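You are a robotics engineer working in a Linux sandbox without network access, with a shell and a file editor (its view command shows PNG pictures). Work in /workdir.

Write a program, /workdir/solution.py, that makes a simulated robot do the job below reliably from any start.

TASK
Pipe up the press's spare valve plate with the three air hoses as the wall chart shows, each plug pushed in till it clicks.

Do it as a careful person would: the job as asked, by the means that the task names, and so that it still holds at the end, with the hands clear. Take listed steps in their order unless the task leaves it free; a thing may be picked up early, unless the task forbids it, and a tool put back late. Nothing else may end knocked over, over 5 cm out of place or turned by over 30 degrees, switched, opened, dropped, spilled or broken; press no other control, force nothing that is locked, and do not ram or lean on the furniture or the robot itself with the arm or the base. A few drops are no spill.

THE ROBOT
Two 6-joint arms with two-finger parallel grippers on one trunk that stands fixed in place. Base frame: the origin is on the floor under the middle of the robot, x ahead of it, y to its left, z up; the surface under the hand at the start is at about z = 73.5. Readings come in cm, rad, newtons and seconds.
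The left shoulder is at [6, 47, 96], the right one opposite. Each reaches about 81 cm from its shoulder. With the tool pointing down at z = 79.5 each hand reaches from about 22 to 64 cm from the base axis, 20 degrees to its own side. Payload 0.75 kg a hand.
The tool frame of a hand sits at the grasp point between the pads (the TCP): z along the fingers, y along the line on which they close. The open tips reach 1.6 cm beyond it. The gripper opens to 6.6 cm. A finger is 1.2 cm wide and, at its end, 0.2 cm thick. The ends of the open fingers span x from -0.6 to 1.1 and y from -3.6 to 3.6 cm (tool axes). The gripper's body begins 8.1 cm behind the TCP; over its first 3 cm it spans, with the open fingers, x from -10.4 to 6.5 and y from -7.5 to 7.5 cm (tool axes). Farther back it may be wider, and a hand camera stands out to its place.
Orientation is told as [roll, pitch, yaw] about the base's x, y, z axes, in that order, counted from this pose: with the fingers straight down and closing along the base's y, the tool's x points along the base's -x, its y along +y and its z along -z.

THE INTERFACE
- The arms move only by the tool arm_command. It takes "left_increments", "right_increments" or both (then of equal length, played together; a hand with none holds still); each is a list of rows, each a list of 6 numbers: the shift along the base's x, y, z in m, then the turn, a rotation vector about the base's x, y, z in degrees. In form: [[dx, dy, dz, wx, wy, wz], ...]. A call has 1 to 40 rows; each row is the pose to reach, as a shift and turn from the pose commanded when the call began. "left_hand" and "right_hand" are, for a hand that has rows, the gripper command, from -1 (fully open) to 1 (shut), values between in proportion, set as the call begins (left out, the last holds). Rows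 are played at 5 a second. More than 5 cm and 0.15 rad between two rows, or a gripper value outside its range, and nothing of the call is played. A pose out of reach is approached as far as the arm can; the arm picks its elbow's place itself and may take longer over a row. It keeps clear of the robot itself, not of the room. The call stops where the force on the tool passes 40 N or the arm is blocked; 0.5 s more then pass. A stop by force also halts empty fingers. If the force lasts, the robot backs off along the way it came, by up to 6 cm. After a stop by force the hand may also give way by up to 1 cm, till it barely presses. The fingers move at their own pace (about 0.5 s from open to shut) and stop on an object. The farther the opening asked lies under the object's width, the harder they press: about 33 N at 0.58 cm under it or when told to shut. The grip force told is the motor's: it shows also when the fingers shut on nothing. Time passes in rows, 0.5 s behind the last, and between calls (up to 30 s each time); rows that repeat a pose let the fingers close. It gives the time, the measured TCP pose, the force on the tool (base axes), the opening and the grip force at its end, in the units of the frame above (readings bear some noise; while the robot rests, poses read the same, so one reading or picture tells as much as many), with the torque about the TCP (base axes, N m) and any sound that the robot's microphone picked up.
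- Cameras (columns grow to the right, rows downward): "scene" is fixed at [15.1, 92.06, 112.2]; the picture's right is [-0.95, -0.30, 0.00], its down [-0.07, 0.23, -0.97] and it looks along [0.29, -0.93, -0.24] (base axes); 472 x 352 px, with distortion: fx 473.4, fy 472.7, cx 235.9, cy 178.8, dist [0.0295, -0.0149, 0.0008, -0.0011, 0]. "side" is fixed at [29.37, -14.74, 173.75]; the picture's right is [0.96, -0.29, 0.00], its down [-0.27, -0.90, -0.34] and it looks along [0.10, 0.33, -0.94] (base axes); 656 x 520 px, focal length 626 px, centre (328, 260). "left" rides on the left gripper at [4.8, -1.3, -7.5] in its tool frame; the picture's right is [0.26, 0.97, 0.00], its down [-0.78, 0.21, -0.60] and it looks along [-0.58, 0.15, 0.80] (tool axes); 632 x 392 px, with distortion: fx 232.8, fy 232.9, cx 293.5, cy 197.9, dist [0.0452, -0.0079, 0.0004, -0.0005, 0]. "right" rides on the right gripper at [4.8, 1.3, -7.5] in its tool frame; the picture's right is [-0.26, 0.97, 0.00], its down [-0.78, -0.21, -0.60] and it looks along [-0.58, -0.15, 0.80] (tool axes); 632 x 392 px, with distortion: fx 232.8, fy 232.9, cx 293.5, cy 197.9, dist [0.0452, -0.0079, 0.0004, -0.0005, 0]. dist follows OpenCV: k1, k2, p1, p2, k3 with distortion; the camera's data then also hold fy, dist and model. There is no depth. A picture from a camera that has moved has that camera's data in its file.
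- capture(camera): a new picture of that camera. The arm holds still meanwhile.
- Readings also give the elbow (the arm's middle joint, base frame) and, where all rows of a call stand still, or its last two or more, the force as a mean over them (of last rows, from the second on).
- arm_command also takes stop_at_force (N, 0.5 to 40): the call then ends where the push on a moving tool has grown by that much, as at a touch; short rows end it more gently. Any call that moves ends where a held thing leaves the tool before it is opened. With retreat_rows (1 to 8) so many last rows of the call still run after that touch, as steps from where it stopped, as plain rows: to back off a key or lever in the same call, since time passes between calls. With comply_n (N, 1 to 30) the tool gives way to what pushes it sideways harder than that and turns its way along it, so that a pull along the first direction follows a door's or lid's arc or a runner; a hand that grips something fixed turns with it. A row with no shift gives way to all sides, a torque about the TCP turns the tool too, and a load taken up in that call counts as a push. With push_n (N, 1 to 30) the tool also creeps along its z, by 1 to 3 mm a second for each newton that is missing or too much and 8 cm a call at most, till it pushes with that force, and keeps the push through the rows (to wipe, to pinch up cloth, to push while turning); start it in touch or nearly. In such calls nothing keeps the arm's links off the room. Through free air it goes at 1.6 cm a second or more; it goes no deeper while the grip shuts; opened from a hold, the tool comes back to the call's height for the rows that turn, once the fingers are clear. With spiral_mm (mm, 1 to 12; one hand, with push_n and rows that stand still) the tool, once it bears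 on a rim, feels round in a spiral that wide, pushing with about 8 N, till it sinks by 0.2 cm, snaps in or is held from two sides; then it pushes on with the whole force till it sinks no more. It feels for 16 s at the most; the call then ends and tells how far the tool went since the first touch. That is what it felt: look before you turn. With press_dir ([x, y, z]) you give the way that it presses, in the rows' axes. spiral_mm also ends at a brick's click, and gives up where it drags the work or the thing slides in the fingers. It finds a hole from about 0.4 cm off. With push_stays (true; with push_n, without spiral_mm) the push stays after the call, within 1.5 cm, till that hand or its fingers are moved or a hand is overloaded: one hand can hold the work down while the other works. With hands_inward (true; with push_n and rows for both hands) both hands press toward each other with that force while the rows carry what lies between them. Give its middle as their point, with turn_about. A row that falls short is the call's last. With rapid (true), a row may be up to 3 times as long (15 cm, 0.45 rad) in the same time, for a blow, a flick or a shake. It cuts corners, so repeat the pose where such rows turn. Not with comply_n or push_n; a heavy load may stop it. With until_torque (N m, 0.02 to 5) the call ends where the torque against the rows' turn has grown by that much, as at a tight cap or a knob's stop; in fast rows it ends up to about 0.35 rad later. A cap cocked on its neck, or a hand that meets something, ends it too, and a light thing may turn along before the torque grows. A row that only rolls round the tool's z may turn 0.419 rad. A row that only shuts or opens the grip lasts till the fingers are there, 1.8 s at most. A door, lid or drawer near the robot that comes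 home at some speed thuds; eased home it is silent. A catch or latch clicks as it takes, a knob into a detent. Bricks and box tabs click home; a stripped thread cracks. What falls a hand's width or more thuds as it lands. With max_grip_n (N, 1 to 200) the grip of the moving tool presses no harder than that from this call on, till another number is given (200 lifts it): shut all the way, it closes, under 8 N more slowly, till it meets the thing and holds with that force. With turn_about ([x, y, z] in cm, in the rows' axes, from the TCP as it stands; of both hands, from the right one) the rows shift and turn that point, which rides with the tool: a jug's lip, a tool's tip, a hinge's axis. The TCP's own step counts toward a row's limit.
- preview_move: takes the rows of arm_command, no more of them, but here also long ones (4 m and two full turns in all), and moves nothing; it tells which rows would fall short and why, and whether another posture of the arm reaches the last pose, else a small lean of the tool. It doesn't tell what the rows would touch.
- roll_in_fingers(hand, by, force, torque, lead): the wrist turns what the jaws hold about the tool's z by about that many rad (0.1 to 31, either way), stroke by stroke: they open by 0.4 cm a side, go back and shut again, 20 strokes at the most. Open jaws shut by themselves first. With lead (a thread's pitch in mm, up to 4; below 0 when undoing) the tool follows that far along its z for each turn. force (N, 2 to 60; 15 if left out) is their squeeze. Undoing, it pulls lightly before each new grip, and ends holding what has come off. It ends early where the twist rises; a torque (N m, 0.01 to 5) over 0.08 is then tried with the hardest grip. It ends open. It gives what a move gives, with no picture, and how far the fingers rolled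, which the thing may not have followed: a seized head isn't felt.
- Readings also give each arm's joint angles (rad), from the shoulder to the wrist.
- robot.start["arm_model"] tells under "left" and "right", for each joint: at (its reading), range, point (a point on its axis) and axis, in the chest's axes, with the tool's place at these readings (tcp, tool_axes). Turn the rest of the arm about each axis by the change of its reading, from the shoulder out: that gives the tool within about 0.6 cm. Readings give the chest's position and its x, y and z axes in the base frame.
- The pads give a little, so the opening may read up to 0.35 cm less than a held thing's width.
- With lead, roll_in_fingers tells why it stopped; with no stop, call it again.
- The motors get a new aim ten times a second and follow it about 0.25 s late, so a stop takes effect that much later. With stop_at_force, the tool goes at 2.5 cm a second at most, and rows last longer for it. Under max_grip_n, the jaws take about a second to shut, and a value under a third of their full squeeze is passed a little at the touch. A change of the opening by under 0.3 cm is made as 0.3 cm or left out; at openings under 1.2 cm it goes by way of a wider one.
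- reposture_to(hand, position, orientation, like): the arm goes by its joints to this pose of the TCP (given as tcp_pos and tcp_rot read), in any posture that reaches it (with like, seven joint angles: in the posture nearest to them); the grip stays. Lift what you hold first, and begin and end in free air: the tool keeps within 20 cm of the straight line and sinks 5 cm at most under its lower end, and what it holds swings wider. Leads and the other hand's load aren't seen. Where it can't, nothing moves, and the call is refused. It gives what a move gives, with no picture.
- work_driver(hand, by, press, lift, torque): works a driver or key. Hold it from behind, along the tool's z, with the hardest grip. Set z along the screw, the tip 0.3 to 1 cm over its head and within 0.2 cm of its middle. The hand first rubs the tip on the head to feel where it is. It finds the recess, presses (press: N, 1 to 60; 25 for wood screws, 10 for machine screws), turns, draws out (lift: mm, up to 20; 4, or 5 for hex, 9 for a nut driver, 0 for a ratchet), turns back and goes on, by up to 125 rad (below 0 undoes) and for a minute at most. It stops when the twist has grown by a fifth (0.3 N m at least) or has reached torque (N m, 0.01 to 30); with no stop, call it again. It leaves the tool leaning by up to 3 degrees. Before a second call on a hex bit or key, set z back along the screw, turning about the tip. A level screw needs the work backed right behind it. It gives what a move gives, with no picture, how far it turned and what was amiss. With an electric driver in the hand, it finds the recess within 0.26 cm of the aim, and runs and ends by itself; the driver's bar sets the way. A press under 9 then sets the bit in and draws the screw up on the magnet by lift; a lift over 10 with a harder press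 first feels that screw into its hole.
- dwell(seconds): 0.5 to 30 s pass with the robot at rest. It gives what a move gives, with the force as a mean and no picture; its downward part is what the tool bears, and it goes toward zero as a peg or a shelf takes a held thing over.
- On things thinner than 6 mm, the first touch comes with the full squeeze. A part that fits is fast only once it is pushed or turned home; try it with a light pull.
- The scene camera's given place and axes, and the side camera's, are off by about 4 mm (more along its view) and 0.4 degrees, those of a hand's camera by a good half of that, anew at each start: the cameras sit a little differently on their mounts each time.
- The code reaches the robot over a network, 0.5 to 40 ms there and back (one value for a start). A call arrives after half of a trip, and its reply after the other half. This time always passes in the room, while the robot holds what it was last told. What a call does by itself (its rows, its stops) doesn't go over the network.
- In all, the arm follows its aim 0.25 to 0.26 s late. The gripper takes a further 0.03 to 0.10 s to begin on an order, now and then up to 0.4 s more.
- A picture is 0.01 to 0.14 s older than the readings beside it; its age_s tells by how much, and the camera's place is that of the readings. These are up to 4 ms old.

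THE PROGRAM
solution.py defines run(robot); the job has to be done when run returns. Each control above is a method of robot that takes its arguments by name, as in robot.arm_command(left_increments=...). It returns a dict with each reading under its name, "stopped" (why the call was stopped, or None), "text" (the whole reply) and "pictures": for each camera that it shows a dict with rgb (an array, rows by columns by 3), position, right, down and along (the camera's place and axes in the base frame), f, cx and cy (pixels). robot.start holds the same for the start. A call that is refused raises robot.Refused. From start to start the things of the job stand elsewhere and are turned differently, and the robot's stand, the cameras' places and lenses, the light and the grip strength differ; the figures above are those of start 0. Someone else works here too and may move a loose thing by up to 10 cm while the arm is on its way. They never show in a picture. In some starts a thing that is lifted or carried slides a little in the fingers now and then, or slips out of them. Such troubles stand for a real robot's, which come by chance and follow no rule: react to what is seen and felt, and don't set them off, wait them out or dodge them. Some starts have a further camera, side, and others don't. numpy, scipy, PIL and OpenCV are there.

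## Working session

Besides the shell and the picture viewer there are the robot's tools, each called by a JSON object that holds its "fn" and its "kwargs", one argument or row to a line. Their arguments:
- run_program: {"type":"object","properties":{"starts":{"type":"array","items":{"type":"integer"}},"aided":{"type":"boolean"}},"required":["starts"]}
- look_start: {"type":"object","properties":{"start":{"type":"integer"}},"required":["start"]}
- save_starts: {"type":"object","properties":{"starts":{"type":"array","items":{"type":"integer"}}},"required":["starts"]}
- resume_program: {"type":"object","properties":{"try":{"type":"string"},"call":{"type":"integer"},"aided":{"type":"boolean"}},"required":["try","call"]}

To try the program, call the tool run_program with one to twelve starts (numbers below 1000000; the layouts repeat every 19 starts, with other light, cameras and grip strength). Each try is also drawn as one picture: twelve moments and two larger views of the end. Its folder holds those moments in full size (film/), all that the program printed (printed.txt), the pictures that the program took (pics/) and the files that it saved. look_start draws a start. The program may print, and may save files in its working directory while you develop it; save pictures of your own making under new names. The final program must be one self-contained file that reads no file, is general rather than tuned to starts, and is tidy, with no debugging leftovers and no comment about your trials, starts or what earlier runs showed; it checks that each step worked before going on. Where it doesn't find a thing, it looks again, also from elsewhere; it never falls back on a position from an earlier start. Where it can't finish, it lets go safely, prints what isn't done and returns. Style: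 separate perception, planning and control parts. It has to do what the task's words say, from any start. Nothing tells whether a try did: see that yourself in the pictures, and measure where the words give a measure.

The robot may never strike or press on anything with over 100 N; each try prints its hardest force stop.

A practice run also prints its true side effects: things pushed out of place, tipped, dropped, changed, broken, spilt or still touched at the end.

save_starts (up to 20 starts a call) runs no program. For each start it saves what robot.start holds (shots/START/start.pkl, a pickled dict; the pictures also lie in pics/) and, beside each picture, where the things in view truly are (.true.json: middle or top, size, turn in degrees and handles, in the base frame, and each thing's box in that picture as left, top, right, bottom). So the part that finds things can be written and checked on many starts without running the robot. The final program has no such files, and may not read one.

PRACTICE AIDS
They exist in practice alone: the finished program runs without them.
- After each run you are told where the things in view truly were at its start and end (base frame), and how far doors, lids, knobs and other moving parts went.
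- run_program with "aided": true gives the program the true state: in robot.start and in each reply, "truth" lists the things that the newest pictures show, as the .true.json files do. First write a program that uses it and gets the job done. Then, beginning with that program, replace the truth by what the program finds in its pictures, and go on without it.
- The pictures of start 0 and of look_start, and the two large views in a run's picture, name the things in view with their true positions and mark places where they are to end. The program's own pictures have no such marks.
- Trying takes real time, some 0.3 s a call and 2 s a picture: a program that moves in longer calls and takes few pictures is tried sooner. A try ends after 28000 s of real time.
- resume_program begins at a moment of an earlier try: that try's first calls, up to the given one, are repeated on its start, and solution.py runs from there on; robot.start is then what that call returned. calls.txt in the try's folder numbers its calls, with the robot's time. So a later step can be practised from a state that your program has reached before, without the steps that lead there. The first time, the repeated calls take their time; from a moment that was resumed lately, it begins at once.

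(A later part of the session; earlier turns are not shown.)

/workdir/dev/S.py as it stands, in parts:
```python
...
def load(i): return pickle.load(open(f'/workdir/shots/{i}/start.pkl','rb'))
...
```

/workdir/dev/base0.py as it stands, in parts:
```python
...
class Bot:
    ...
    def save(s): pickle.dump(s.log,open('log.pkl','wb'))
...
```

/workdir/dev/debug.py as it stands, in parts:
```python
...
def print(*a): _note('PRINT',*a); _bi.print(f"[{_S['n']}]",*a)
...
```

```bash
cd /workdir && md5sum solution.py && wc -l solution.py && ls && ls tries 2>/dev/null | tail -5
```

```text
9a016e07afe192d91f44bd90ef9baf61  solution.py
1797 solution.py
__pycache__
dev
pics
runs
shots
solution.py
src
start0
v
```

{"fn": "run_program", "kwargs": {
  "starts": [551240,589260,627280,665300,703320,741340,779360]
}}

```text
start 551240: the program ran to its end; ended at 567 s after 460 calls; force stops 0; side effects: none; picture: runs/025_start551240/film.png
truly, at the start (base frame, cm): red air hose middle [30.7, 20.4, 73.9]; red hose plug middle [41.9, 21.4, 74.2], turned -114.0 degrees; red hose plug middle [37.5, 11.4, 74.2], turned -114.0 degrees; blue air hose middle [28.5, 38.2, 73.9]; blue hose plug middle [39.7, 37.0, 74.2], turned -125.0 degrees; blue hose plug middle [33.4, 28.0, 74.2], turned -125.0 degrees; yellow air hose middle [27.7, -2.2, 73.9]; yellow hose plug middle [35.4, 5.9, 74.2], turned -73.0 degrees; yellow hose plug middle [38.7, -4.6, 74.2], turned -73.0 degrees
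truly, at the end (base frame, cm): red air hose middle [39.8, 31.1, 76.9]; red hose plug middle [49.6, 36.0, 78.0], turned -90.0 degrees; red hose plug middle [49.6, 26.0, 78.0], turned -90.0 degrees; blue air hose middle [40.0, 13.4, 77.0]; blue hose plug middle [49.6, 21.0, 78.0], turned -90.0 degrees; blue hose plug middle [49.6, 6.0, 78.0], turned -90.0 degrees; yellow air hose middle [40.6, 6.0, 76.9]; yellow hose plug middle [49.6, 16.0, 78.0], turned -89.0 degrees; yellow hose plug middle [49.6, -4.0, 78.0], turned -91.0 degrees; white flannel cloth middle [35.6, -50.0, 75.7], its own corners [[35.2, -50.7, 73.6], [43.8, -59.7, 73.6], [35.6, -56.0, 79.6], [33.1, -36.5, 73.6]], 30% lying open; cork filler middle [18.5, 54.8, 75.1], turned 0.0 degrees
All six plugs are home.

start 589260: the program ran to its end; ended at 647 s after 514 calls; force stops 0; side effects: none; picture: runs/025_start589260/film.png
truly, at the start (base frame, cm): red air hose middle [30.2, 19.1, 73.9]; red hose plug middle [40.9, 22.8, 74.2], turned -100.0 degrees; red hose plug middle [38.9, 11.9, 74.2], turned -100.0 degrees; blue air hose middle [25.6, 36.4, 73.9]; blue hose plug middle [36.8, 38.0, 74.2], turned -111.0 degrees; blue hose plug middle [32.8, 27.7, 74.2], turned -111.0 degrees; yellow air hose middle [24.0, 1.8, 73.9]; yellow hose plug middle [35.0, 4.3, 74.2], turned -106.0 degrees; yellow hose plug middle [31.9, -6.2, 74.2], turned -106.0 degrees
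truly, at the end (base frame, cm): red air hose middle [39.8, 30.9, 76.8]; red hose plug middle [49.6, 36.0, 78.0], turned -89.0 degrees; red hose plug middle [49.6, 26.0, 78.0], turned -90.0 degrees; blue air hose middle [40.0, 13.4, 76.9]; blue hose plug middle [49.6, 21.0, 78.0], turned -90.0 degrees; blue hose plug middle [49.6, 6.0, 78.0], turned -90.0 degrees; yellow air hose middle [40.7, 5.9, 76.8]; yellow hose plug middle [49.6, 16.0, 78.0], turned -90.0 degrees; yellow hose plug middle [49.6, -4.0, 78.0], turned -90.0 degrees; white flannel cloth middle [35.6, -50.0, 75.7], its own corners [[35.2, -50.7, 73.6], [43.8, -59.8, 73.6], [35.6, -56.0, 79.6], [33.1, -36.5, 73.6]], 30% lying open; cork filler middle [18.5, 54.8, 75.1], turned 0.0 degrees; chestnut lift middle [25.1, 63.5, 75.2], turned 0.0 degrees; ribbed heel tip middle [17.5, 63.5, 75.3], turned -90.0 degrees
the yellow plug sits badly in the fingers
All six plugs are home.

start 627280: the program ran to its end; ended at 793 s after 660 calls; force stops 1, the hardest at 41 N; side effects: none; picture: runs/025_start627280/film.png
truly, at the start (base frame, cm): red air hose middle [32.3, -4.1, 74.1]; red hose plug middle [42.7, -2.0, 74.2], turned -110.0 degrees; red hose plug middle [41.0, -11.0, 74.3], turned -100.0 degrees; blue air hose middle [33.6, 18.5, 73.9]; blue hose plug middle [43.7, 23.4, 74.2], turned -93.0 degrees; blue hose plug middle [43.1, 12.4, 74.2], turned -93.0 degrees; yellow air hose middle [34.6, -12.3, 73.9]; yellow hose plug middle [44.2, -6.4, 74.2], turned -88.0 degrees; yellow hose plug middle [44.6, -17.4, 74.2], turned -88.0 degrees
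truly, at the end (base frame, cm): red air hose middle [39.8, 21.0, 76.9]; red hose plug middle [49.6, 26.0, 78.0], turned -90.0 degrees; red hose plug middle [49.6, 16.0, 78.0], turned -90.0 degrees; blue air hose middle [40.0, 3.5, 76.9]; blue hose plug middle [49.6, 11.0, 78.0], turned -90.0 degrees; blue hose plug middle [49.6, -4.0, 78.0], turned -91.0 degrees; yellow air hose middle [40.7, -4.0, 76.8]; yellow hose plug middle [49.6, 6.0, 78.0], turned -89.0 degrees; yellow hose plug middle [49.6, -14.0, 78.0], turned -90.0 degrees; cork filler middle [18.5, 44.8, 75.1], turned 0.0 degrees; chestnut lift middle [25.1, 53.5, 75.2], turned 0.0 degrees; ribbed heel tip middle [17.5, 53.5, 75.3], turned -90.0 degrees; white flannel cloth middle [35.6, -60.0, 75.7], its own corners [[35.2, -60.7, 73.6], [43.8, -69.8, 73.6], [35.6, -66.0, 79.6], [33.1, -46.5, 73.6]], 30% lying open; soling parts board middle [13.5, 55.0, 74.2], turned -90.0 degrees; star nut middle [32.5, 65.5, 74.4], turned 90.0 degrees; right-foot leather outsole middle [13.5, 64.0, 75.1], turned 0.0 degrees
the yellow plug did not click into ROD
the yellow plug does not show between the fingers
All six plugs are home.

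start 665300: the program ran to its end; ended at 612 s after 507 calls; force stops 0; side effects: none; picture: runs/025_start665300/film.png
truly, at the start (base frame, cm): red air hose middle [27.0, 6.4, 73.9]; red hose plug middle [32.7, 16.2, 74.2], turned -60.0 degrees; red hose plug middle [38.3, 6.7, 74.2], turned -59.0 degrees; blue air hose middle [25.9, 29.7, 73.9]; blue hose plug middle [36.6, 33.2, 74.2], turned -101.0 degrees; blue hose plug middle [34.6, 22.4, 74.2], turned -101.0 degrees; yellow air hose middle [26.3, -11.9, 73.9]; yellow hose plug middle [31.5, -2.0, 74.2], turned -57.0 degrees; yellow hose plug middle [37.5, -11.2, 74.2], turned -57.0 degrees
truly, at the end (base frame, cm): red air hose middle [39.8, 26.0, 76.9]; red hose plug middle [49.6, 31.0, 78.0], turned -90.0 degrees; red hose plug middle [49.6, 21.0, 78.0], turned -90.0 degrees; blue air hose middle [40.1, 8.4, 76.6]; blue hose plug middle [49.6, 16.0, 78.0], turned -90.0 degrees; blue hose plug middle [49.6, 1.0, 78.0], turned -90.0 degrees; yellow air hose middle [40.6, 1.0, 77.1]; yellow hose plug middle [49.6, 11.0, 78.0], turned -89.0 degrees; yellow hose plug middle [49.6, -9.0, 78.0], turned -90.0 degrees; cork filler middle [18.5, 49.8, 75.1], turned 0.0 degrees; white flannel cloth middle [35.6, -55.0, 75.7], its own corners [[35.2, -55.7, 73.6], [43.8, -64.8, 73.6], [35.6, -61.0, 79.6], [33.1, -41.5, 73.6]], 30% lying open; chestnut lift middle [25.1, 58.5, 75.2], turned 0.0 degrees; ribbed heel tip middle [17.5, 58.5, 75.3], turned -90.0 degrees; soling parts board middle [13.5, 60.0, 74.2], turned -90.0 degrees
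All six plugs are home.

start 703320: the program ran to its end; ended at 570 s after 483 calls; force stops 0; side effects: none; picture: runs/025_start703320/film.png
truly, at the start (base frame, cm): red air hose middle [38.0, 13.5, 73.9]; red hose plug middle [47.9, 19.0, 74.2], turned -91.0 degrees; red hose plug middle [47.8, 8.0, 74.2], turned -91.0 degrees; blue air hose middle [29.0, 28.7, 73.9]; blue hose plug middle [39.1, 33.8, 74.2], turned -92.0 degrees; blue hose plug middle [38.7, 22.8, 74.2], turned -92.0 degrees; yellow air hose middle [33.2, -5.1, 73.9]; yellow hose plug middle [44.3, -7.1, 74.2], turned -130.0 degrees; yellow hose plug middle [37.2, -15.6, 74.2], turned -130.0 degrees; cork filler middle [23.5, 49.8, 75.1], turned 0.0 degrees
truly, at the end (base frame, cm): red air hose middle [44.8, 26.0, 77.0]; red hose plug middle [54.6, 31.0, 78.0], turned -90.0 degrees; red hose plug middle [54.6, 21.0, 78.0], turned -90.0 degrees; blue air hose middle [45.1, 8.6, 76.8]; blue hose plug middle [54.6, 16.0, 78.0], turned -90.0 degrees; blue hose plug middle [54.6, 1.0, 78.0], turned -90.0 degrees; yellow air hose middle [45.6, 1.1, 77.1]; yellow hose plug middle [54.6, 11.0, 78.0], turned -90.0 degrees; yellow hose plug middle [54.6, -9.0, 78.0], turned -90.0 degrees; cork filler middle [23.5, 49.8, 75.1], turned 0.0 degrees; white flannel cloth middle [40.6, -55.0, 75.7], its own corners [[40.2, -55.7, 73.6], [48.8, -64.8, 73.6], [40.6, -61.0, 79.6], [38.1, -41.5, 73.6]], 30% lying open; chestnut lift middle [30.1, 58.5, 75.2], turned 0.0 degrees; ribbed heel tip middle [22.5, 58.5, 75.3], turned -90.0 degrees; soling parts board middle [18.5, 60.0, 74.2], turned -90.0 degrees
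All six plugs are home.

start 741340: the program ran to its end; ended at 530 s after 444 calls; force stops 0; side effects: none; picture: runs/025_start741340/film.png
truly, at the start (base frame, cm): red air hose middle [35.6, 12.5, 74.1]; red hose plug middle [46.7, 17.5, 74.2], turned -91.0 degrees; red hose plug middle [44.0, 4.8, 74.3], turned -102.0 degrees; blue air hose middle [26.2, 21.2, 73.9]; blue hose plug middle [35.6, 27.4, 74.2], turned -83.0 degrees; blue hose plug middle [36.4, 17.3, 74.3], turned -82.0 degrees; yellow air hose middle [38.8, 2.8, 73.9]; yellow hose plug middle [46.8, 10.4, 74.2], turned -77.0 degrees; yellow hose plug middle [50.0, -0.6, 74.2], turned -80.0 degrees
truly, at the end (base frame, cm): red air hose middle [44.8, 31.0, 76.9]; red hose plug middle [54.6, 36.0, 78.0], turned -90.0 degrees; red hose plug middle [54.6, 26.0, 78.0], turned -90.0 degrees; blue air hose middle [45.0, 13.4, 77.0]; blue hose plug middle [54.6, 21.0, 78.0], turned -90.0 degrees; blue hose plug middle [54.6, 6.0, 78.0], turned -90.0 degrees; yellow air hose middle [45.6, 6.0, 76.9]; yellow hose plug middle [54.6, 16.0, 78.0], turned -89.0 degrees; yellow hose plug middle [54.6, -4.0, 78.0], turned -91.0 degrees; white flannel cloth middle [40.6, -50.0, 75.7], its own corners [[40.2, -50.7, 73.6], [48.8, -59.8, 73.6], [40.6, -56.0, 79.6], [38.1, -36.5, 73.6]], 30% lying open; chestnut lift middle [30.1, 63.5, 75.2], turned 0.0 degrees
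the red plug is not where it was seen
All six plugs are home.

start 779360: the program ran to its end; ended at 597 s after 495 calls; force stops 0; side effects: none; picture: runs/025_start779360/film.png
truly, at the start (base frame, cm): red air hose middle [36.4, 15.0, 73.9]; red hose plug middle [47.7, 14.2, 74.2], turned -124.0 degrees; red hose plug middle [41.6, 5.0, 74.2], turned -123.0 degrees; blue air hose middle [29.7, 19.1, 74.1]; blue hose plug middle [39.7, 24.1, 74.2], turned -90.0 degrees; blue hose plug middle [39.4, 14.7, 74.3], turned -84.0 degrees; yellow air hose middle [36.7, -8.6, 73.9]; yellow hose plug middle [45.5, -1.6, 74.2], turned -81.0 degrees; yellow hose plug middle [47.3, -12.5, 74.2], turned -81.0 degrees; cork filler middle [23.5, 49.8, 75.1], turned 0.0 degrees
truly, at the end (base frame, cm): red air hose middle [44.8, 26.0, 76.9]; red hose plug middle [54.6, 31.0, 78.0], turned -90.0 degrees; red hose plug middle [54.6, 21.0, 78.0], turned -90.0 degrees; blue air hose middle [45.1, 8.4, 76.6]; blue hose plug middle [54.6, 16.0, 78.0], turned -90.0 degrees; blue hose plug middle [54.6, 1.0, 78.0], turned -90.0 degrees; yellow air hose middle [45.6, 1.0, 77.2]; yellow hose plug middle [54.6, 11.0, 78.0], turned -90.0 degrees; yellow hose plug middle [54.6, -9.0, 78.0], turned -90.0 degrees; cork filler middle [23.5, 49.8, 75.1], turned 0.0 degrees; white flannel cloth middle [40.6, -55.0, 75.7], its own corners [[40.2, -55.7, 73.6], [48.8, -64.8, 73.6], [40.6, -61.0, 79.6], [38.1, -41.5, 73.6]], 30% lying open; soling parts board middle [18.5, 60.0, 74.2], turned -90.0 degrees
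All six plugs are home.
```

View /workdir/runs/025_start627280/film.png

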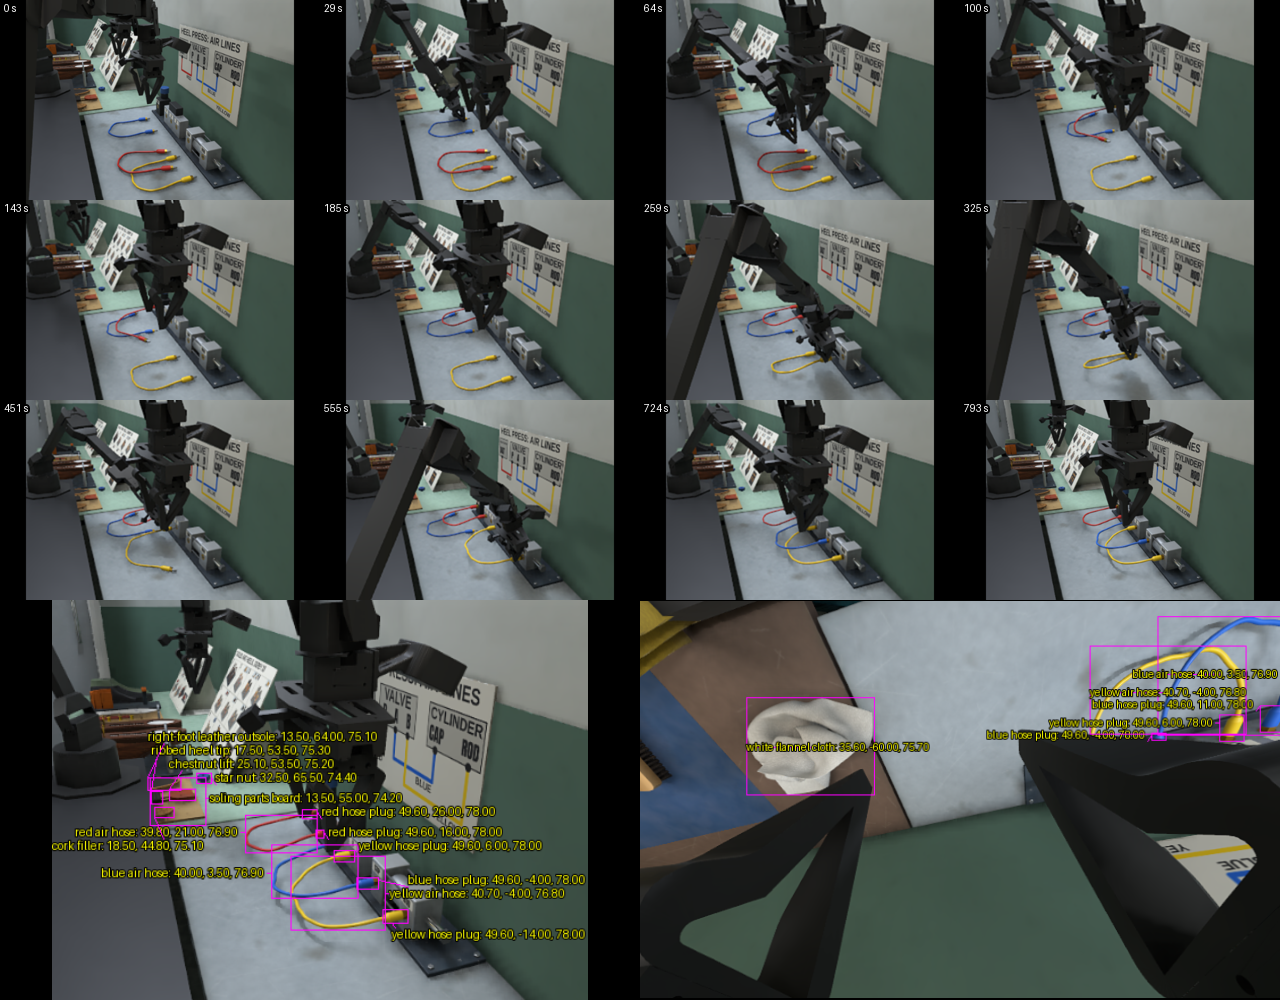

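```bash
cd /workdir/runs/025_start627280 && ls && cat printed.txt && wc -l calls.txt && head -5 calls.txt && grep -n -i -E "stop|force|thud|click" calls.txt | head -60; ls pics | wc -l
```

```text
calls.txt
film
film.png
pics
printed.txt
solution.py
the yellow plug did not click into ROD
the yellow plug does not show between the fingers
All six plugs are home.
660 calls.txt
1 6.7 s arm_command
2 8.5 s arm_command
3 8.5 s capture
4 10.0 s capture
5 16.7 s arm_command
470
```

```bash
cd /workdir/runs/025_start627280 && awk '$2>215 && $2<470' calls.txt | awk '{printf "%s:%s:%s ", $1,$2,substr($4,1,3)} END{print ""}' | fold -w 200; ls pics | sed -n 1,10p; ls film; cat pics/$(ls pics | grep json | sed -n 100p)
```

```text
164:216.8:arm 165:219.2:arm 166:219.2:cap 167:220.6:cap 168:225.2:arm 169:228.7:arm 170:228.8:cap 171:231.0:arm 172:231.0:cap 173:232.5:arm 174:232.6:cap 175:234.3:arm 176:235.4:arm 177:237.0:arm 178:
238.5:arm 179:238.6:cap 180:240.1:arm 181:245.5:arm 182:245.5:cap 183:247.2:arm 184:247.2:cap 185:248.8:arm 186:248.8:cap 187:250.1:arm 188:250.1:cap 189:252.3:arm 190:252.3:cap 191:253.6:arm 192:255.
3:arm 193:256.9:arm 194:256.9:cap 195:259.1:arm 196:259.1:cap 197:260.7:arm 198:260.7:cap 199:262.0:arm 200:262.1:cap 201:263.4:arm 202:263.4:cap 203:265.1:arm 204:266.5:arm 205:266.5:cap 206:267.9:ar
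m 207:269.6:arm 208:271.1:arm 209:271.2:cap 210:272.5:arm 211:272.6:cap 212:274.1:arm 213:274.1:cap 214:275.4:arm 215:275.4:cap 216:276.8:arm 217:276.8:cap 218:278.3:arm 219:279.7:arm 220:280.8:arm 22
1:282.0:arm 222:283.1:arm 223:283.1:cap 224:284.4:arm 225:286.4:arm 226:288.4:arm 227:288.4:cap 228:290.3:arm 229:290.3:cap 230:291.9:arm 231:291.9:cap 232:293.2:arm 233:293.3:cap 234:295.4:arm 235:29
5.4:cap 236:296.7:arm 237:296.8:cap 238:298.1:arm 239:298.1:cap 240:299.4:arm 241:301.2:arm 242:302.7:arm 243:302.8:cap 244:304.9:arm 245:304.9:cap 246:306.4:arm 247:306.4:cap 248:307.7:arm 249:307.8:
cap 250:309.1:arm 251:309.1:cap 252:310.4:arm 253:310.5:cap 254:312.6:arm 255:312.6:cap 256:314.0:arm 257:314.0:cap 258:315.3:arm 259:315.4:cap 260:316.7:arm 261:318.5:arm 262:320.0:arm 263:320.1:cap 
264:321.4:arm 265:325.2:arm 266:326.9:arm 267:328.3:arm 268:329.4:arm 269:331.0:arm 270:333.5:arm 271:336.1:arm 272:338.1:arm 273:338.2:cap 274:339.7:cap 275:343.9:arm 276:345.5:arm 277:345.5:cap 278:
346.7:cap 279:350.4:arm 280:353.3:arm 281:353.4:cap 282:355.2:arm 283:355.2:cap 284:356.7:arm 285:356.8:cap 286:358.5:arm 287:359.6:arm 288:361.2:arm 289:362.7:arm 290:362.8:cap 291:364.2:arm 292:369.
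1:arm 293:369.1:cap 294:371.1:arm 295:371.1:cap 296:372.6:arm 297:372.7:cap 298:374.0:arm 299:374.0:cap 300:375.4:arm 301:375.4:cap 302:377.1:arm 303:378.5:arm 304:379.6:arm 305:379.6:cap 306:381.0:ar
m 307:382.2:arm 308:382.2:cap 309:383.5:arm 310:384.6:arm 311:384.7:cap 312:386.0:arm 313:386.9:arm 314:386.9:cap 315:387.2:cap 316:388.5:arm 317:390.5:arm 318:391.6:arm 319:396.1:arm 320:397.9:arm 32
1:399.2:arm 322:400.4:arm 323:401.9:arm 324:404.5:arm 325:407.1:arm 326:409.1:arm 327:409.1:cap 328:410.5:cap 329:414.0:arm 330:415.6:arm 331:415.7:cap 332:416.9:cap 333:421.2:arm 334:425.4:arm 335:42
5.4:cap 336:427.1:arm 337:427.1:cap 338:428.6:arm 339:428.6:cap 340:431.1:arm 341:432.3:arm 342:433.8:arm 343:435.4:arm 344:435.4:cap 345:436.7:arm 346:444.5:arm 347:444.6:cap 348:446.5:arm 349:446.6:
cap 350:448.1:arm 351:448.1:cap 352:449.4:arm 353:449.5:cap 354:450.7:arm 355:450.8:cap 356:452.3:arm 357:453.6:arm 358:454.7:arm 359:454.8:cap 360:456.1:arm 361:457.2:arm 362:457.3:cap 363:458.6:arm 
364:459.7:arm 365:459.8:cap 366:461.1:arm 367:462.3:arm 368:462.3:cap 369:463.6:arm 370:464.8:arm 371:464.8:cap 372:466.1:arm 373:467.3:arm 374:467.3:cap 375:468.7:arm 376:469.8:arm 377:469.8:cap 
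000_left.json
000_left.png
000_right.json
000_right.png
000_scene.json
000_scene.png
000_side.json
000_side.png
004_left.json
004_left.png
00_0s.png
01_29s.png
02_64s.png
03_100s.png
04_143s.png
05_185s.png
06_259s.png
07_325s.png
08_451s.png
09_555s.png
10_724s.png
11_793s.png
{"position": [15.57, 16.58, 115.13], "right": [0.0062, 0.9995, -0.0314], "down": [0.6667, 0.0192, 0.7451], "along": [0.7453, -0.0256, -0.6662], "f": 232.8, "cx": 293.5, "cy": 197.9, "fy": 232.9, "dist": [0.0452, -0.0079, 0.0004, -0.0005, 0], "model": "radial", "age_s": 0.032}
```

```bash
cd /workdir && cat src/g_job.py
```

```text
# ======================================================================================
# Control: taking, carrying and pushing home a plug
# ======================================================================================

class Setback(Exception):
    """A step did not work out; the hand is empty or has to be emptied, and the job goes on afresh."""


class Snag(Setback):
    """A hose in tow has caught on something."""


class Hand:
    """The skills of one arm. `seated` holds the ports that have their plugs; `hold` is a plug's pose in the tool."""
    SNAG_FORCE, PUSH_FORCE = 24, 34

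    def __init__(self, arm, seated):
        self.arm, self.seated = arm, seated
        self.colour = self.hold = None

    def seated_plugs(self):
        return [port_pose(port, 0, HOME_DEPTH) for port in self.seated]

    def look(self):
        return self.arm.look(self.seated_plugs())

    def mask_seated(self, picture):
        picture.hidden |= plug_cover(picture, self.seated_plugs())
        return picture

    def go(self, *goals, **options):
        if not self.arm.move(*goals, **options):
            raise Setback(f"the {self.arm.name} arm was stopped: {self.arm.stopped}")

    def haul(self, *goals):
        """Goes through the poses with a hose in tow, and stops if it catches."""
        self.arm.relax()
        if not self.arm.move(*goals, stop_at_force=self.SNAG_FORCE):
            raise Snag(f"the {self.arm.name} arm was stopped with a hose in tow: {self.arm.stopped}")

    def pinch(self, tool):
        """Sets the fingertips on the table at a pose close by, eases off and shuts them."""
        arm = self.arm
        self.go(tool.moved(-0.1 * Z), pace=1.0, contact=True)
        if arm.pose.p[2] > tool.p[2] + 0.12:
            self.go(tool.moved(-0.1 * Z), pace=1.0, contact=True)
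        for _ in range(2):
            if arm.relax() and arm.grip(0.0):
                break

    def sight(self, plug, within):
        """Finds a plug anew from where the hand is."""
        picture = self.mask_seated(self.look())
        found = [other for other in find_plugs([picture], plug.colour, (plug.sleeve, within + 0.6))
                 if other.sureness > 0.3 and np.linalg.norm(other.sleeve - plug.sleeve) < within]
        if not found:
            raise Setback(f"the {plug.colour} plug is not where it was seen")
        return max(found, key=lambda other: other.sureness - 0.1 * np.linalg.norm(other.sleeve - plug.sleeve))

    def pick(self, move):
        """Comes down on a plug in stages, looking after each, and lifts it a little."""
        arm, plug, grasp = self.arm, move.plug, move.grasp

        def target(place=GRIP_PLACE):
            tool = grasp_pose(plug.pose, grasp.tilt, grasp.skew, place)
            if arm.strain(tool, slack=True) == np.inf or clearance(tool, 3.3) < 0.2:
                raise Setback(f"the {plug.colour} plug lies out of reach")
            return tool

        self.go(backed(target(), LOOK_BACK), **arm.grip_option(3.4))
        plug = self.sight(plug, 5.0)
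        if move.place is None:
            grasp = min(direct_grasp([arm], plug.pose, move.port), Grasp(99, arm, grasp.tilt, grasp.skew))
        self.go(backed(target(), 5.0))
        plug = self.sight(plug, 2.0)
        _, opening, place = min(
            (crowding(plug.picture, plug.pose @ Pose(p=place * X), opening, 2 * RADIUS)
             + 0.03 * (3.4 - opening) + 0.05 * abs(place - GRIP_PLACE), opening, place)
            for opening in (3.4, 2.8, 2.3) for place in GRIP_PLACE + np.array([-0.5, -0.25, 0, 0.25, 0.5]))
        self.go(backed(target(place), 2.2), pace=1.5, **arm.grip_option(opening))
        plug = self.sight(plug, 1.2)
        self.pinch(target(place))
        self.colour, self.hold = plug.colour, centred(arm.pose.inv() @ plug.pose)
        self.check_grip()
        self.go(arm.pose.moved(2.5 * Z), pace=1.2)
        self.check_hold()

    def drag(self, move):
        """Takes a hose at the move's handle and draws it low over the table to the move's place."""
        arm, grasp = self.arm, move.grasp
        start, end = (grasp_pose(spot, grasp.tilt, grasp.skew, 0.0) for spot in (move.handle, move.place))
        for distance in (LOOK_BACK, 5.0, 2.2):
            self.go(backed(start, distance), **arm.grip_option(3.0))
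            self.look()
        try:
            self.pinch(start)
            if not 0.2 < arm.width < 1.0:
                raise Setback(f"the fingers do not hold the {move.plug.colour} hose alone")
            self.haul(start.moved(0.8 * Z), end.moved(0.8 * Z))
        finally:
            self.let_go()

    def check_grip(self):
        if not 1.1 < self.arm.width < 1.6:
            raise Setback(f"the fingers do not hold the {self.colour} plug alone")

    def check_hold(self):
        """Looks where the hand is, and how the plug sits in it."""
        arm = self.arm
        self.check_grip()
        for _ in range(2):
            picture = arm.look([*self.seated_plugs(), arm.pose @ self.hold])
            picture.camera = arm.mount
            picture.hidden[:] = False
            hold = find_held(picture, self.colour, self.hold)
            if hold:
                self.hold = centred(hold, exactly=False)
                return
        raise Setback(f"the {self.colour} plug does not show between the fingers")

    def tip_from(self, port):
        return (self.arm.pose @ self.hold)(TIP_END * X) - port_point(port)

    def bring(self, port, roll, depth, aside=np.zeros(3), **options):
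        self.go(port_pose(port, roll, depth).moved(aside) @ self.hold.inv(), **options)

    def best_roll(self, port):
        cost, roll = plan_insertion(self.arm, port, self.hold)
        if cost == np.inf or not sits_well(self.hold):
            raise Setback(f"the {self.colour} plug sits badly in the fingers")
        return roll

    def carry(self, port, corner):
        """Lifts the plug over the other hoses and takes it by way of the corner to before its port."""
        arm = self.arm
        start, end = arm.pose @ self.hold, port_pose(port, self.best_roll(port), -4.5).moved(3 * Z)
        lifted = start.moved(max(0.0, CARRY_HEIGHT - start.p[2]) * Z)
        ways = [lifted.moved(share * (corner - lifted.p), start.to(end)[3:] * 0.6) for share in (1, 0.6, 0.3)]
        ways = [way for way in ways if arm.strain(way @ self.hold.inv()) < 4][:1]
        self.haul(*(pose @ self.hold.inv() for pose in (lifted, *ways, end)))
        self.check_hold()

    def insert(self, port):
        """Puts the plug in and lets it go. After a miss it draws back, and aims a little the other way."""
        allowance = 0.03 * Z
        for _ in range(5):
            roll = self.best_roll(port)
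            self.line_up(port, roll)
            if self.enter(port, roll, allowance) and self.push_home(port, roll):
                return self.let_go()
            allowance = np.clip(allowance - 0.25 * self.tip_from(port) * [0, 1, 1], -0.15, 0.15)
            self.draw_back(port, roll)
        raise Setback(f"the {self.colour} plug did not click into {port}")

    def line_up(self, port, roll):
        """Creeps up to the port, looking after each step."""
        for depth, lift in ((-2.6, 0.8), (-1.7, 0.0), (-1.0, 0.0), (-0.55, 0.0)):
            self.bring(port, roll, depth, lift * Z, pace=1.0)
            self.check_hold()
        for _ in range(4):
            tip = self.tip_from(port)
            if np.hypot(*tip[1:]) < 0.1:
                break
            self.bring(port, roll, min(tip[0] + 0.12, -0.25), pace=1.0)
            self.check_hold()

    def enter(self, port, roll, allowance):
        """Puts the tip into the bore; false if it stays on the rim."""
        arm, home = self.arm, port_pose(port, roll, HOME_DEPTH) @ self.hold.inv()
        arm.clicked = False
        if not (arm.located and sits_well(self.hold) and clearance(home, 1.5) > 0.1):
            return False
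        for depth in (0.0, 0.5):
            self.bring(port, roll, depth, allowance, pace=0.3, contact=True)
        for _ in range(3):
            if self.tip_from(port)[0] < 0.2:
                arm.nudge(np.zeros(6), 2.5 * X, port_point(port))
        self.check_hold()
        depth, *aside = self.tip_from(port)
        return depth > 0.3 or np.hypot(*aside) < 0.22

    def push(self, port, track):
        """Presses a little harder into the port, up to the limit, and steers the tool back on its track."""
        arm = self.arm
        effort = np.clip((self.PUSH_FORCE - np.linalg.norm(arm.force)) / 4, -1, 1)
        stray = arm.pose.to(track) * [0, 1, 1, 1, 1, 1]
        return arm.nudge(0.7 * stray + np.r_[0.04 * effort * X, 0, 0, 0], 0.8 * effort * X, port_point(port))

    def push_home(self, port, roll):
        """Pushes in small steps till the plug has clicked and bears firmly, and keeps it in line by sight."""
        arm, begun = self.arm, self.tip_from(port)[0]
        for step in range(20):
            latched = arm.clicked
            track = (port_pose(port, roll, 0.0) @ self.hold.inv()).moved(np.clip(self.tip_from(port), -0.1, 0.1))
            stopped = not (self.push(port, track) and self.push(port, track))
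            self.check_hold()
            depth, pressure = self.tip_from(port)[0], -arm.force[0]
            on_rim = step > 2 and depth < min(0.3, begun + 0.1)
            bottomed = depth > HOME_DEPTH - 0.08 and pressure > self.PUSH_FORCE - 5
            if (latched and pressure > self.PUSH_FORCE - 11) or stopped or on_rim or bottomed:
                break
        return arm.clicked or depth > HOME_DEPTH - 0.3

    def inspect(self, colour, port, tilt):
        """Looks closely at a plug in its port, and pushes it again while it stands proud."""
        hold = nominal_hold(tilt)
        _, roll = plan_insertion(self.arm, port, hold)
        for tolerance in (0.09, 0.13, 0.17):
            depth = self.gauge(colour, port, port_pose(port, roll, HOME_DEPTH) @ hold.inv(), tolerance)
            if depth > HOME_DEPTH - tolerance:
                return
            self.go(port_pose(port, roll, depth) @ hold.inv(), pace=1.0, contact=True)
            self.colour, self.hold, self.arm.clicked = colour, hold, False
            try:
                self.arm.grip(0.0)
                self.check_hold()
                self.push_home(port, roll)
            finally:
                self.let_go()
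        raise Setback(f"the {colour} plug does not go home in {port}")

    def gauge(self, colour, port, grasp, tolerance):
        """How deep a plug is in its port. While it seems to stand proud, the hand comes closer to the grasp."""
        for distance in (7.0, 4.5, 2.2):
            self.go(backed(grasp, distance), **self.arm.grip_option(3.2))
            depth = find_in_port(self.look(), colour, port)
            if depth is None or not self.arm.located:
                raise Setback(f"the {colour} plug does not show clearly in {port}")
            if depth > HOME_DEPTH - tolerance:
                self.go(backed(grasp, 7.0))
                break
        return depth

    def draw_back(self, port, roll):
        self.arm.relax()
        self.go(self.arm.pose.moved(-1.6 * X), pace=0.4)
        self.bring(port, roll, -3.5, 1.2 * Z, pace=1.0)
        self.check_hold()

    def let_go(self):
        self.arm.relax()
        self.arm.grip(2.8)
        self.colour = self.hold = None
        self.retreat()

    def retreat(self):
        arm = self.arm
        arm.move(backed(arm.pose, 3.5), backed(arm.pose, 6.0).moved(4 * Z), pace=1.5)

    def put_down(self, place=None):
        """Lays what the fingers hold on the table, at the given pose of the plug or about where it is."""
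        arm = self.arm
        plug = arm.pose @ self.hold
        latched = any(np.linalg.norm(self.tip_from(port) - HOME_DEPTH * X) < 0.35 for port in PORTS)
        if arm.width > 0.3 and not latched:
            if place is None:
                if plug.p[0] > -5 and plug.p[2] > 3:
                    arm.relax()
                    arm.move(arm.pose.moved(-3.0 * X), pace=0.6)
                place = plug_pose([min(plug.p[0], -10.0), plug.p[1], RADIUS], plug.R[:, 0] * [1, 1, 0])
            tool = place @ self.hold.inv()
            tool = tool.moved(max(0.1, 0.1 - tool(hand_points(1.5))[:, 2].min()) * Z)
            height = max(arm.pose.p[2], tool.p[2] + (6.0 if np.linalg.norm((place.p - plug.p)[:2]) > 2 else 0.0))
            arm.relax()
            if not arm.move(*(pose.moved((height - pose.p[2]) * Z) for pose in (arm.pose, tool)),
                            stop_at_force=self.SNAG_FORCE):
                tool = arm.pose.moved((tool.p[2] - arm.pose.p[2] + 0.3) * Z)
            arm.move(tool.moved(1.0 * Z), pace=1.5)
            arm.move(tool, pace=1.0, contact=True)
        self.let_go()

    def recover(self):
        """Empties the hand and takes it up off the hoses."""
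        if self.hold:
            self.put_down()
        elif self.arm.pose.p[2] < 10:
            self.retreat()

    def hover(self, place, heading, tilt):
        """Goes with open fingers to a pose high over the table, or as near to it as is easy for the arm."""
        arm = self.arm
        shifts = np.array(list(itertools.product((0, 4, 8), arm.side * np.arange(-6, 31, 2), (0, -4, -8))))
        poses = [Pose(tool_axes(arm.side * heading, tilt), place + shift) for shift in shifts]
        costs = np.array([arm.strain(pose) for pose in poses]) + 0.2 * np.linalg.norm(shifts * [2, 1, 1], axis=1)
        if costs.min() < np.inf:
            arm.move(poses[costs.argmin()], pace=4.0, **arm.grip_option(arm.FULL_OPENING))

    def park(self):
        shoulder = self.arm.calibration.to_work(self.arm.kinematics.shoulder)
        self.hover([-22, shoulder[1] - self.arm.side * 12, 32], 0, 0)


def centred(hold, exactly=True):
    """A plug's pose in the tool frame with its y towards the tool's; flat pads also centre and align it."""
    keep = [1, 0 if exactly else 1, 1]
    axis = unit(hold.R[:, 0] * keep)
    up = unit(np.cross(axis, Y * np.sign(hold.R[1, 1])))
    return Pose(np.c_[axis, np.cross(up, axis), up], hold.p * keep)


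# ======================================================================================
# The job
# ======================================================================================

TABLE_HEIGHT = 73.5
MAX_STEPS = 36
# Views over the table: the left and the right hand's place, how far they turn inward, and their tilt.
VIEWS = [([-29, 13, 36], [-29, -15, 36], -15, 10), ([-24, 24, 30], [-24, -8, 30], -15, -5),
         ([-24, 4, 28], [-24, -27, 28], 0, 0)]


def fixed_pictures(robot):
    """Pictures of the fixed cameras: those of the start, then new ones with the hands out of the way."""
    names = [name for name in ("scene", "side") if name in robot.start["pictures"]]
    yield [Picture(robot.start["pictures"][name]) for name in names]
    for _ in range(2):
        robot.arm_command(**{name + "_increments": [[0, side * 0.03 * k, 0.005 * k, 0, 0, 0] for k in range(1, 5)]
                             for name, side in (("left", 1), ("right", -1))})
        yield [Picture(robot.capture(camera=name)["pictures"][name]) for name in names]


def find_work_frame(robot):
    """The transform from the base frame to the work frame, and the pictures in which the plate was found."""
    for pictures in fixed_pictures(robot):
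        for height in TABLE_HEIGHT + np.array([0, -4, 4, -8, 8]):
            found = [(*find_plate(picture, height), picture) for picture in pictures]
            found = [(plate, fit, picture) for plate, fit, picture in found if fit.agreeing > 80 and fit.share > 0.4]
            for plate, _, picture in found:
                picture.camera = plate.inv() @ picture.reported
            if found:
                plate = max(found, key=lambda result: result[1].agreeing)[0]
                return Pose(turn(Z * rotvec(plate.R)[2]), plate.p).inv(), [picture for _, _, picture in found]
    return None, []


class Job:
    def __init__(self, robot, to_work, fixed):
        self.fixed, self.chart = fixed, None
        self.seated, self.inspected = set(), set()
        self.failures, self.shifts = [], []
        self.hands = {arm: Hand(arm, self.seated) for arm in (Arm(robot, name, to_work) for name in ("left", "right"))}

    def ports(self):
        return [(colour, port) for colour, ports in self.chart.items() for port in ports]

    def missing(self, colour):
        return [port for port in self.chart[colour] if port not in self.seated]

    def view(self, left, right, heading, tilt):
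        """Brings both hands over the table, the one with the freer way first, and takes their pictures."""
        hands, places = list(self.hands.values()), (left, right)
        for k in sorted((0, 1), key=lambda k: -abs(places[k][1] - hands[1 - k].arm.pose.p[1])):
            hands[k].hover(places[k], heading, tilt)
        pictures = [hand.look() for hand in hands]
        self.chart = self.chart or read_chart(pictures + self.fixed)
        if self.chart:
            self.check_ports(pictures)
        return [hand.mask_seated(picture) for hand, picture in zip(hands, pictures)]

    def check_ports(self, pictures):
        """Notes which of the ports in view have their plugs."""
        for colour, port in self.ports():
            sleeve = port_pose(port, 0, HOME_DEPTH)(np.outer([SHOULDER[0], RIM[0]], X))
            views = [picture for picture in pictures if picture.shows(picture.pixels(sleeve)).all()]
            if any(find_in_port(picture, colour, port) is not None for picture in views):
                self.seated.add(port)
            elif views:
                self.seated.discard(port)

    def survey(self):
        """Looks from one view after another till the chart is read and all loose plugs show."""
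        pictures, plugs = [], []
        for view in VIEWS:
            pictures += self.view(*view)
            if self.chart:
                plugs = [plug for colour in self.chart for plug in self.loose_plugs(pictures, colour)]
                if sum(plug.sureness > 0.5 for plug in plugs) == len(PORTS) - len(self.seated):
                    break
        if not self.chart:
            raise Setback("the wall chart can't be read")
        return plugs, pictures

    def loose_plugs(self, pictures, colour):
        plugs = [plug for plug in find_plugs(pictures, colour) if plug.sureness > 0.3] if self.missing(colour) else []
        for plug in plugs:
            plug.failures, plug.shifts = (sum(other == colour and np.linalg.norm(point - plug.sleeve) < within
                                              for other, point in record)
                                          for record, within in ((self.failures, 2.0), (self.shifts, 6.0)))
        return sorted(plugs, key=lambda plug: 0.15 * plug.failures - plug.sureness)[:len(self.missing(colour))]

    def take_hand(self, arm):
        """The hand of that arm, with the other one out of its way."""
        next(hand for other, hand in self.hands.items() if other is not arm).park()
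        return self.hands[arm]

    def make_move(self, plugs, pictures):
        planner = Planner(list(self.hands), self.chart, self.seated, plugs, pictures)
        move = next(filter(None, planner.moves()), None)
        if move is None:
            raise Setback("no loose plug shows that can be reached")
        hand, plug = self.take_hand(move.grasp.arm), move.plug
        self.inspected.clear()
        self.failures.append((plug.colour, plug.sleeve))
        if move.handle:
            hand.drag(move)
        elif move.place:
            hand.pick(move)
            hand.put_down(move.place)
        else:
            hand.pick(move)
            try:
                hand.carry(move.port, planner.corner(plug.pose.p, port_point(move.port)))
            except Snag:
                self.failures.append((plug.colour, plug.sleeve))
                hand.put_down(plug.pose)
                raise
            hand.insert(move.port)
            self.seated.add(move.port)
            self.failures.pop()
        if move.place:
            self.shifts.append((plug.colour, move.landing))

    def inspect(self):
        """Checks from close by that every plug is right home."""
        hand = None
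        for colour, port in sorted(self.ports(), key=lambda pair: -PORTS[pair[1]]):
            if port not in self.inspected:
                grasp = min(Grasp(arm.insertion_cost(port, tilt) + abs(tilt - 20) / 20, arm, tilt)
                            for arm in self.hands for tilt in TILTS)
                if hand is not self.hands[grasp.arm]:
                    hand = self.take_hand(grasp.arm)
                hand.inspect(colour, port, grasp.tilt)
                self.inspected.add(port)

    def run(self):
        for _ in range(MAX_STEPS):
            try:
                plugs, pictures = self.survey()
                if len(self.seated) < len(PORTS):
                    self.make_move(plugs, pictures)
                else:
                    self.inspect()
                    break
            except (Setback, np.linalg.LinAlgError) as setback:
                print(setback)
                for hand in self.hands.values():
                    hand.recover()
        for hand in self.hands.values():
            hand.park()
        self.report()

    def report(self):
        empty, doubtful = set(PORTS) - self.seated, self.seated - self.inspected
        if empty:
            print(f"Not done: no plug is in {', '.join(sorted(empty))}.")
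        elif doubtful:
            print(f"Not sure that the plug is right home in {', '.join(sorted(doubtful))}.")
        else:
            print("All six plugs are home.")


def run(robot):
    to_work, fixed = find_work_frame(robot)
    if to_work is None:
        print("Not done: the valve plate was not found, and no hose is plugged in.")
    else:
        Job(robot, to_work, fixed).run()
```

```bash
cd /workdir/runs/025_start627280 && python3 - <<'E'
from PIL import Image, ImageDraw
import os,json
fs=sorted(f for f in os.listdir('pics') if f.endswith('.png') and 'right' in f and 175<=int(f[:3])<=332)
print(fs)
sel=[f for f in fs if int(f[:3]) in (179,190,194,205,209,217,223,227,243,263,273,290,293,301,305,311,314,315,327)]
W,H=316,196
im=Image.new('RGB',(W*4,H*((len(sel)+3)//4)))
for i,f in enumerate(sel):
    p=Image.open('pics/'+f).convert('RGB').crop((135,60,451,256))
    ImageDraw.Draw(p).text((3,3),f,fill=(255,0,255))
    im.paste(p,((i%4)*W,(i//4)*H))
im.save('/workdir/v/r25_14.png'); print(im.size)
E
```

```text
['194_right.png', '197_right.png', '200_right.png', '202_right.png', '207_right.png', '211_right.png', '213_right.png', '215_right.png', '217_right.png', '219_right.png', '223_right.png', '226_right.png', '228_right.png', '230_right.png', '232_right.png', '235_right.png', '239_right.png', '241_right.png', '244_right.png', '246_right.png', '248_right.png', '254_right.png', '258_right.png', '261_right.png', '263_right.png', '265_right.png', '267_right.png', '269_right.png', '271_right.png', '275_right.png', '277_right.png', '280_right.png', '282_right.png', '284_right.png', '286_right.png', '288_right.png', '290_right.png', '292_right.png', '296_right.png', '308_right.png', '313_right.png', '316_right.png', '318_right.png', '320_right.png', '326_right.png',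 '329_right.png', '331_right.png']
(1264, 392)
```

```bash
cd /workdir/runs/025_start627280 && python3 - <<'E'
from PIL import Image, ImageDraw
import os,json
fs=sorted(f for f in os.listdir('pics') if f.endswith('.png') and 'right' in f and 190<=int(f[:3])<=375)
for f in fs:
    j=json.load(open('pics/'+f[:-4]+'.json')); print(f[:3],j['position'],end=' | ')
sel=fs[2::3][:20]
W,H=316,196
im=Image.new('RGB',(W*4,H*((len(sel)+3)//4)))
for i,f in enumerate(sel):
    p=Image.open('pics/'+f).convert('RGB').crop((135,80,451,276))
    ImageDraw.Draw(p).text((3,3),f,fill=(255,0,255))
    im.paste(p,((i%4)*W,(i//4)*H))
im.save('/workdir/v/r25_14.png'); print(im.size)
E
```

```text
194 [14.74, -11.26, 114.99] | 197 [32.76, -16.26, 90.11] | 200 [34.98, -16.28, 85.72] | 202 [35.74, -16.05, 83.4] | 207 [36.52, -16.02, 83.16] | 211 [35.87, -12.3, 87.91] | 213 [37.35, -12.41, 85.53] | 215 [38.46, -12.5, 84.88] | 217 [39.28, -12.51, 84.89] | 219 [40.73, -12.28, 85.39] | 223 [38.09, -12.13, 86.65] | 226 [37.64, -12.55, 85.6] | 228 [38.28, -12.46, 85.2] | 230 [39.15, -12.51, 84.72] | 232 [39.63, -12.55, 84.76] | 235 [40.57, -12.43, 84.92] | 239 [36.98, -12.44, 86.11] | 241 [37.46, -12.43, 85.84] | 244 [38.46, -12.6, 84.93] | 246 [39.16, -12.53, 84.76] | 248 [39.76, -12.51, 84.86] | 254 [40.43, -12.42, 84.75] | 258 [37.85, -12.41, 86.52] | 261 [37.95, -12.56, 85.86] | 263 [38.57, -12.53, 85.49] | 265 [39.4, -12.68, 84.94] | 267 [41.06, -12.15, 85.45] | 269 [41.41, -12.26, 85.79] | 271 [41.58, -12.34, 85.46] | 275 [38.31, -12.26, 86.73] | 277 [37.75, -12.51, 85.78] | 280 [38.51, -12.66, 85.25] | 282 [39.35, -12.53, 85.06] | 284 [39.83, -12.49, 84.95] | 286 [40.04, -12.53, 84.99] | 288 [41.18, -12.25, 85.46] | 290 [41.38, -12.37, 85.55] | 292 [41.45, -12.36, 85.51] | 296 [38.3, -12.18, 86.77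] | 308 [15.55, -10.37, 116.96] | 313 [21.95, -5.86, 111.09] | 316 [30.44, -11.48, 90.88] | 318 [31.68, -11.64, 85.94] | 320 [32.44, -11.99, 83.25] | 326 [33.2, -11.88, 83.2] | 329 [35.88, -12.34, 88.23] | 331 [37.59, -12.4, 85.66] | 333 [38.48, -12.54, 84.92] | 335 [39.15, -12.45, 84.73] | 337 [39.6, -12.44, 84.79] | 341 [40.66, -12.4, 84.82] | 345 [41.12, -12.62, 84.98] | 348 [42.37, -12.27, 85.98] | 351 [43.19, -11.91, 86.74] | 352 [43.19, -11.92, 86.7] | 366 [15.26, -10.78, 117.1] | 370 [22.03, -5.68, 111.33] | (1264, 980)
```

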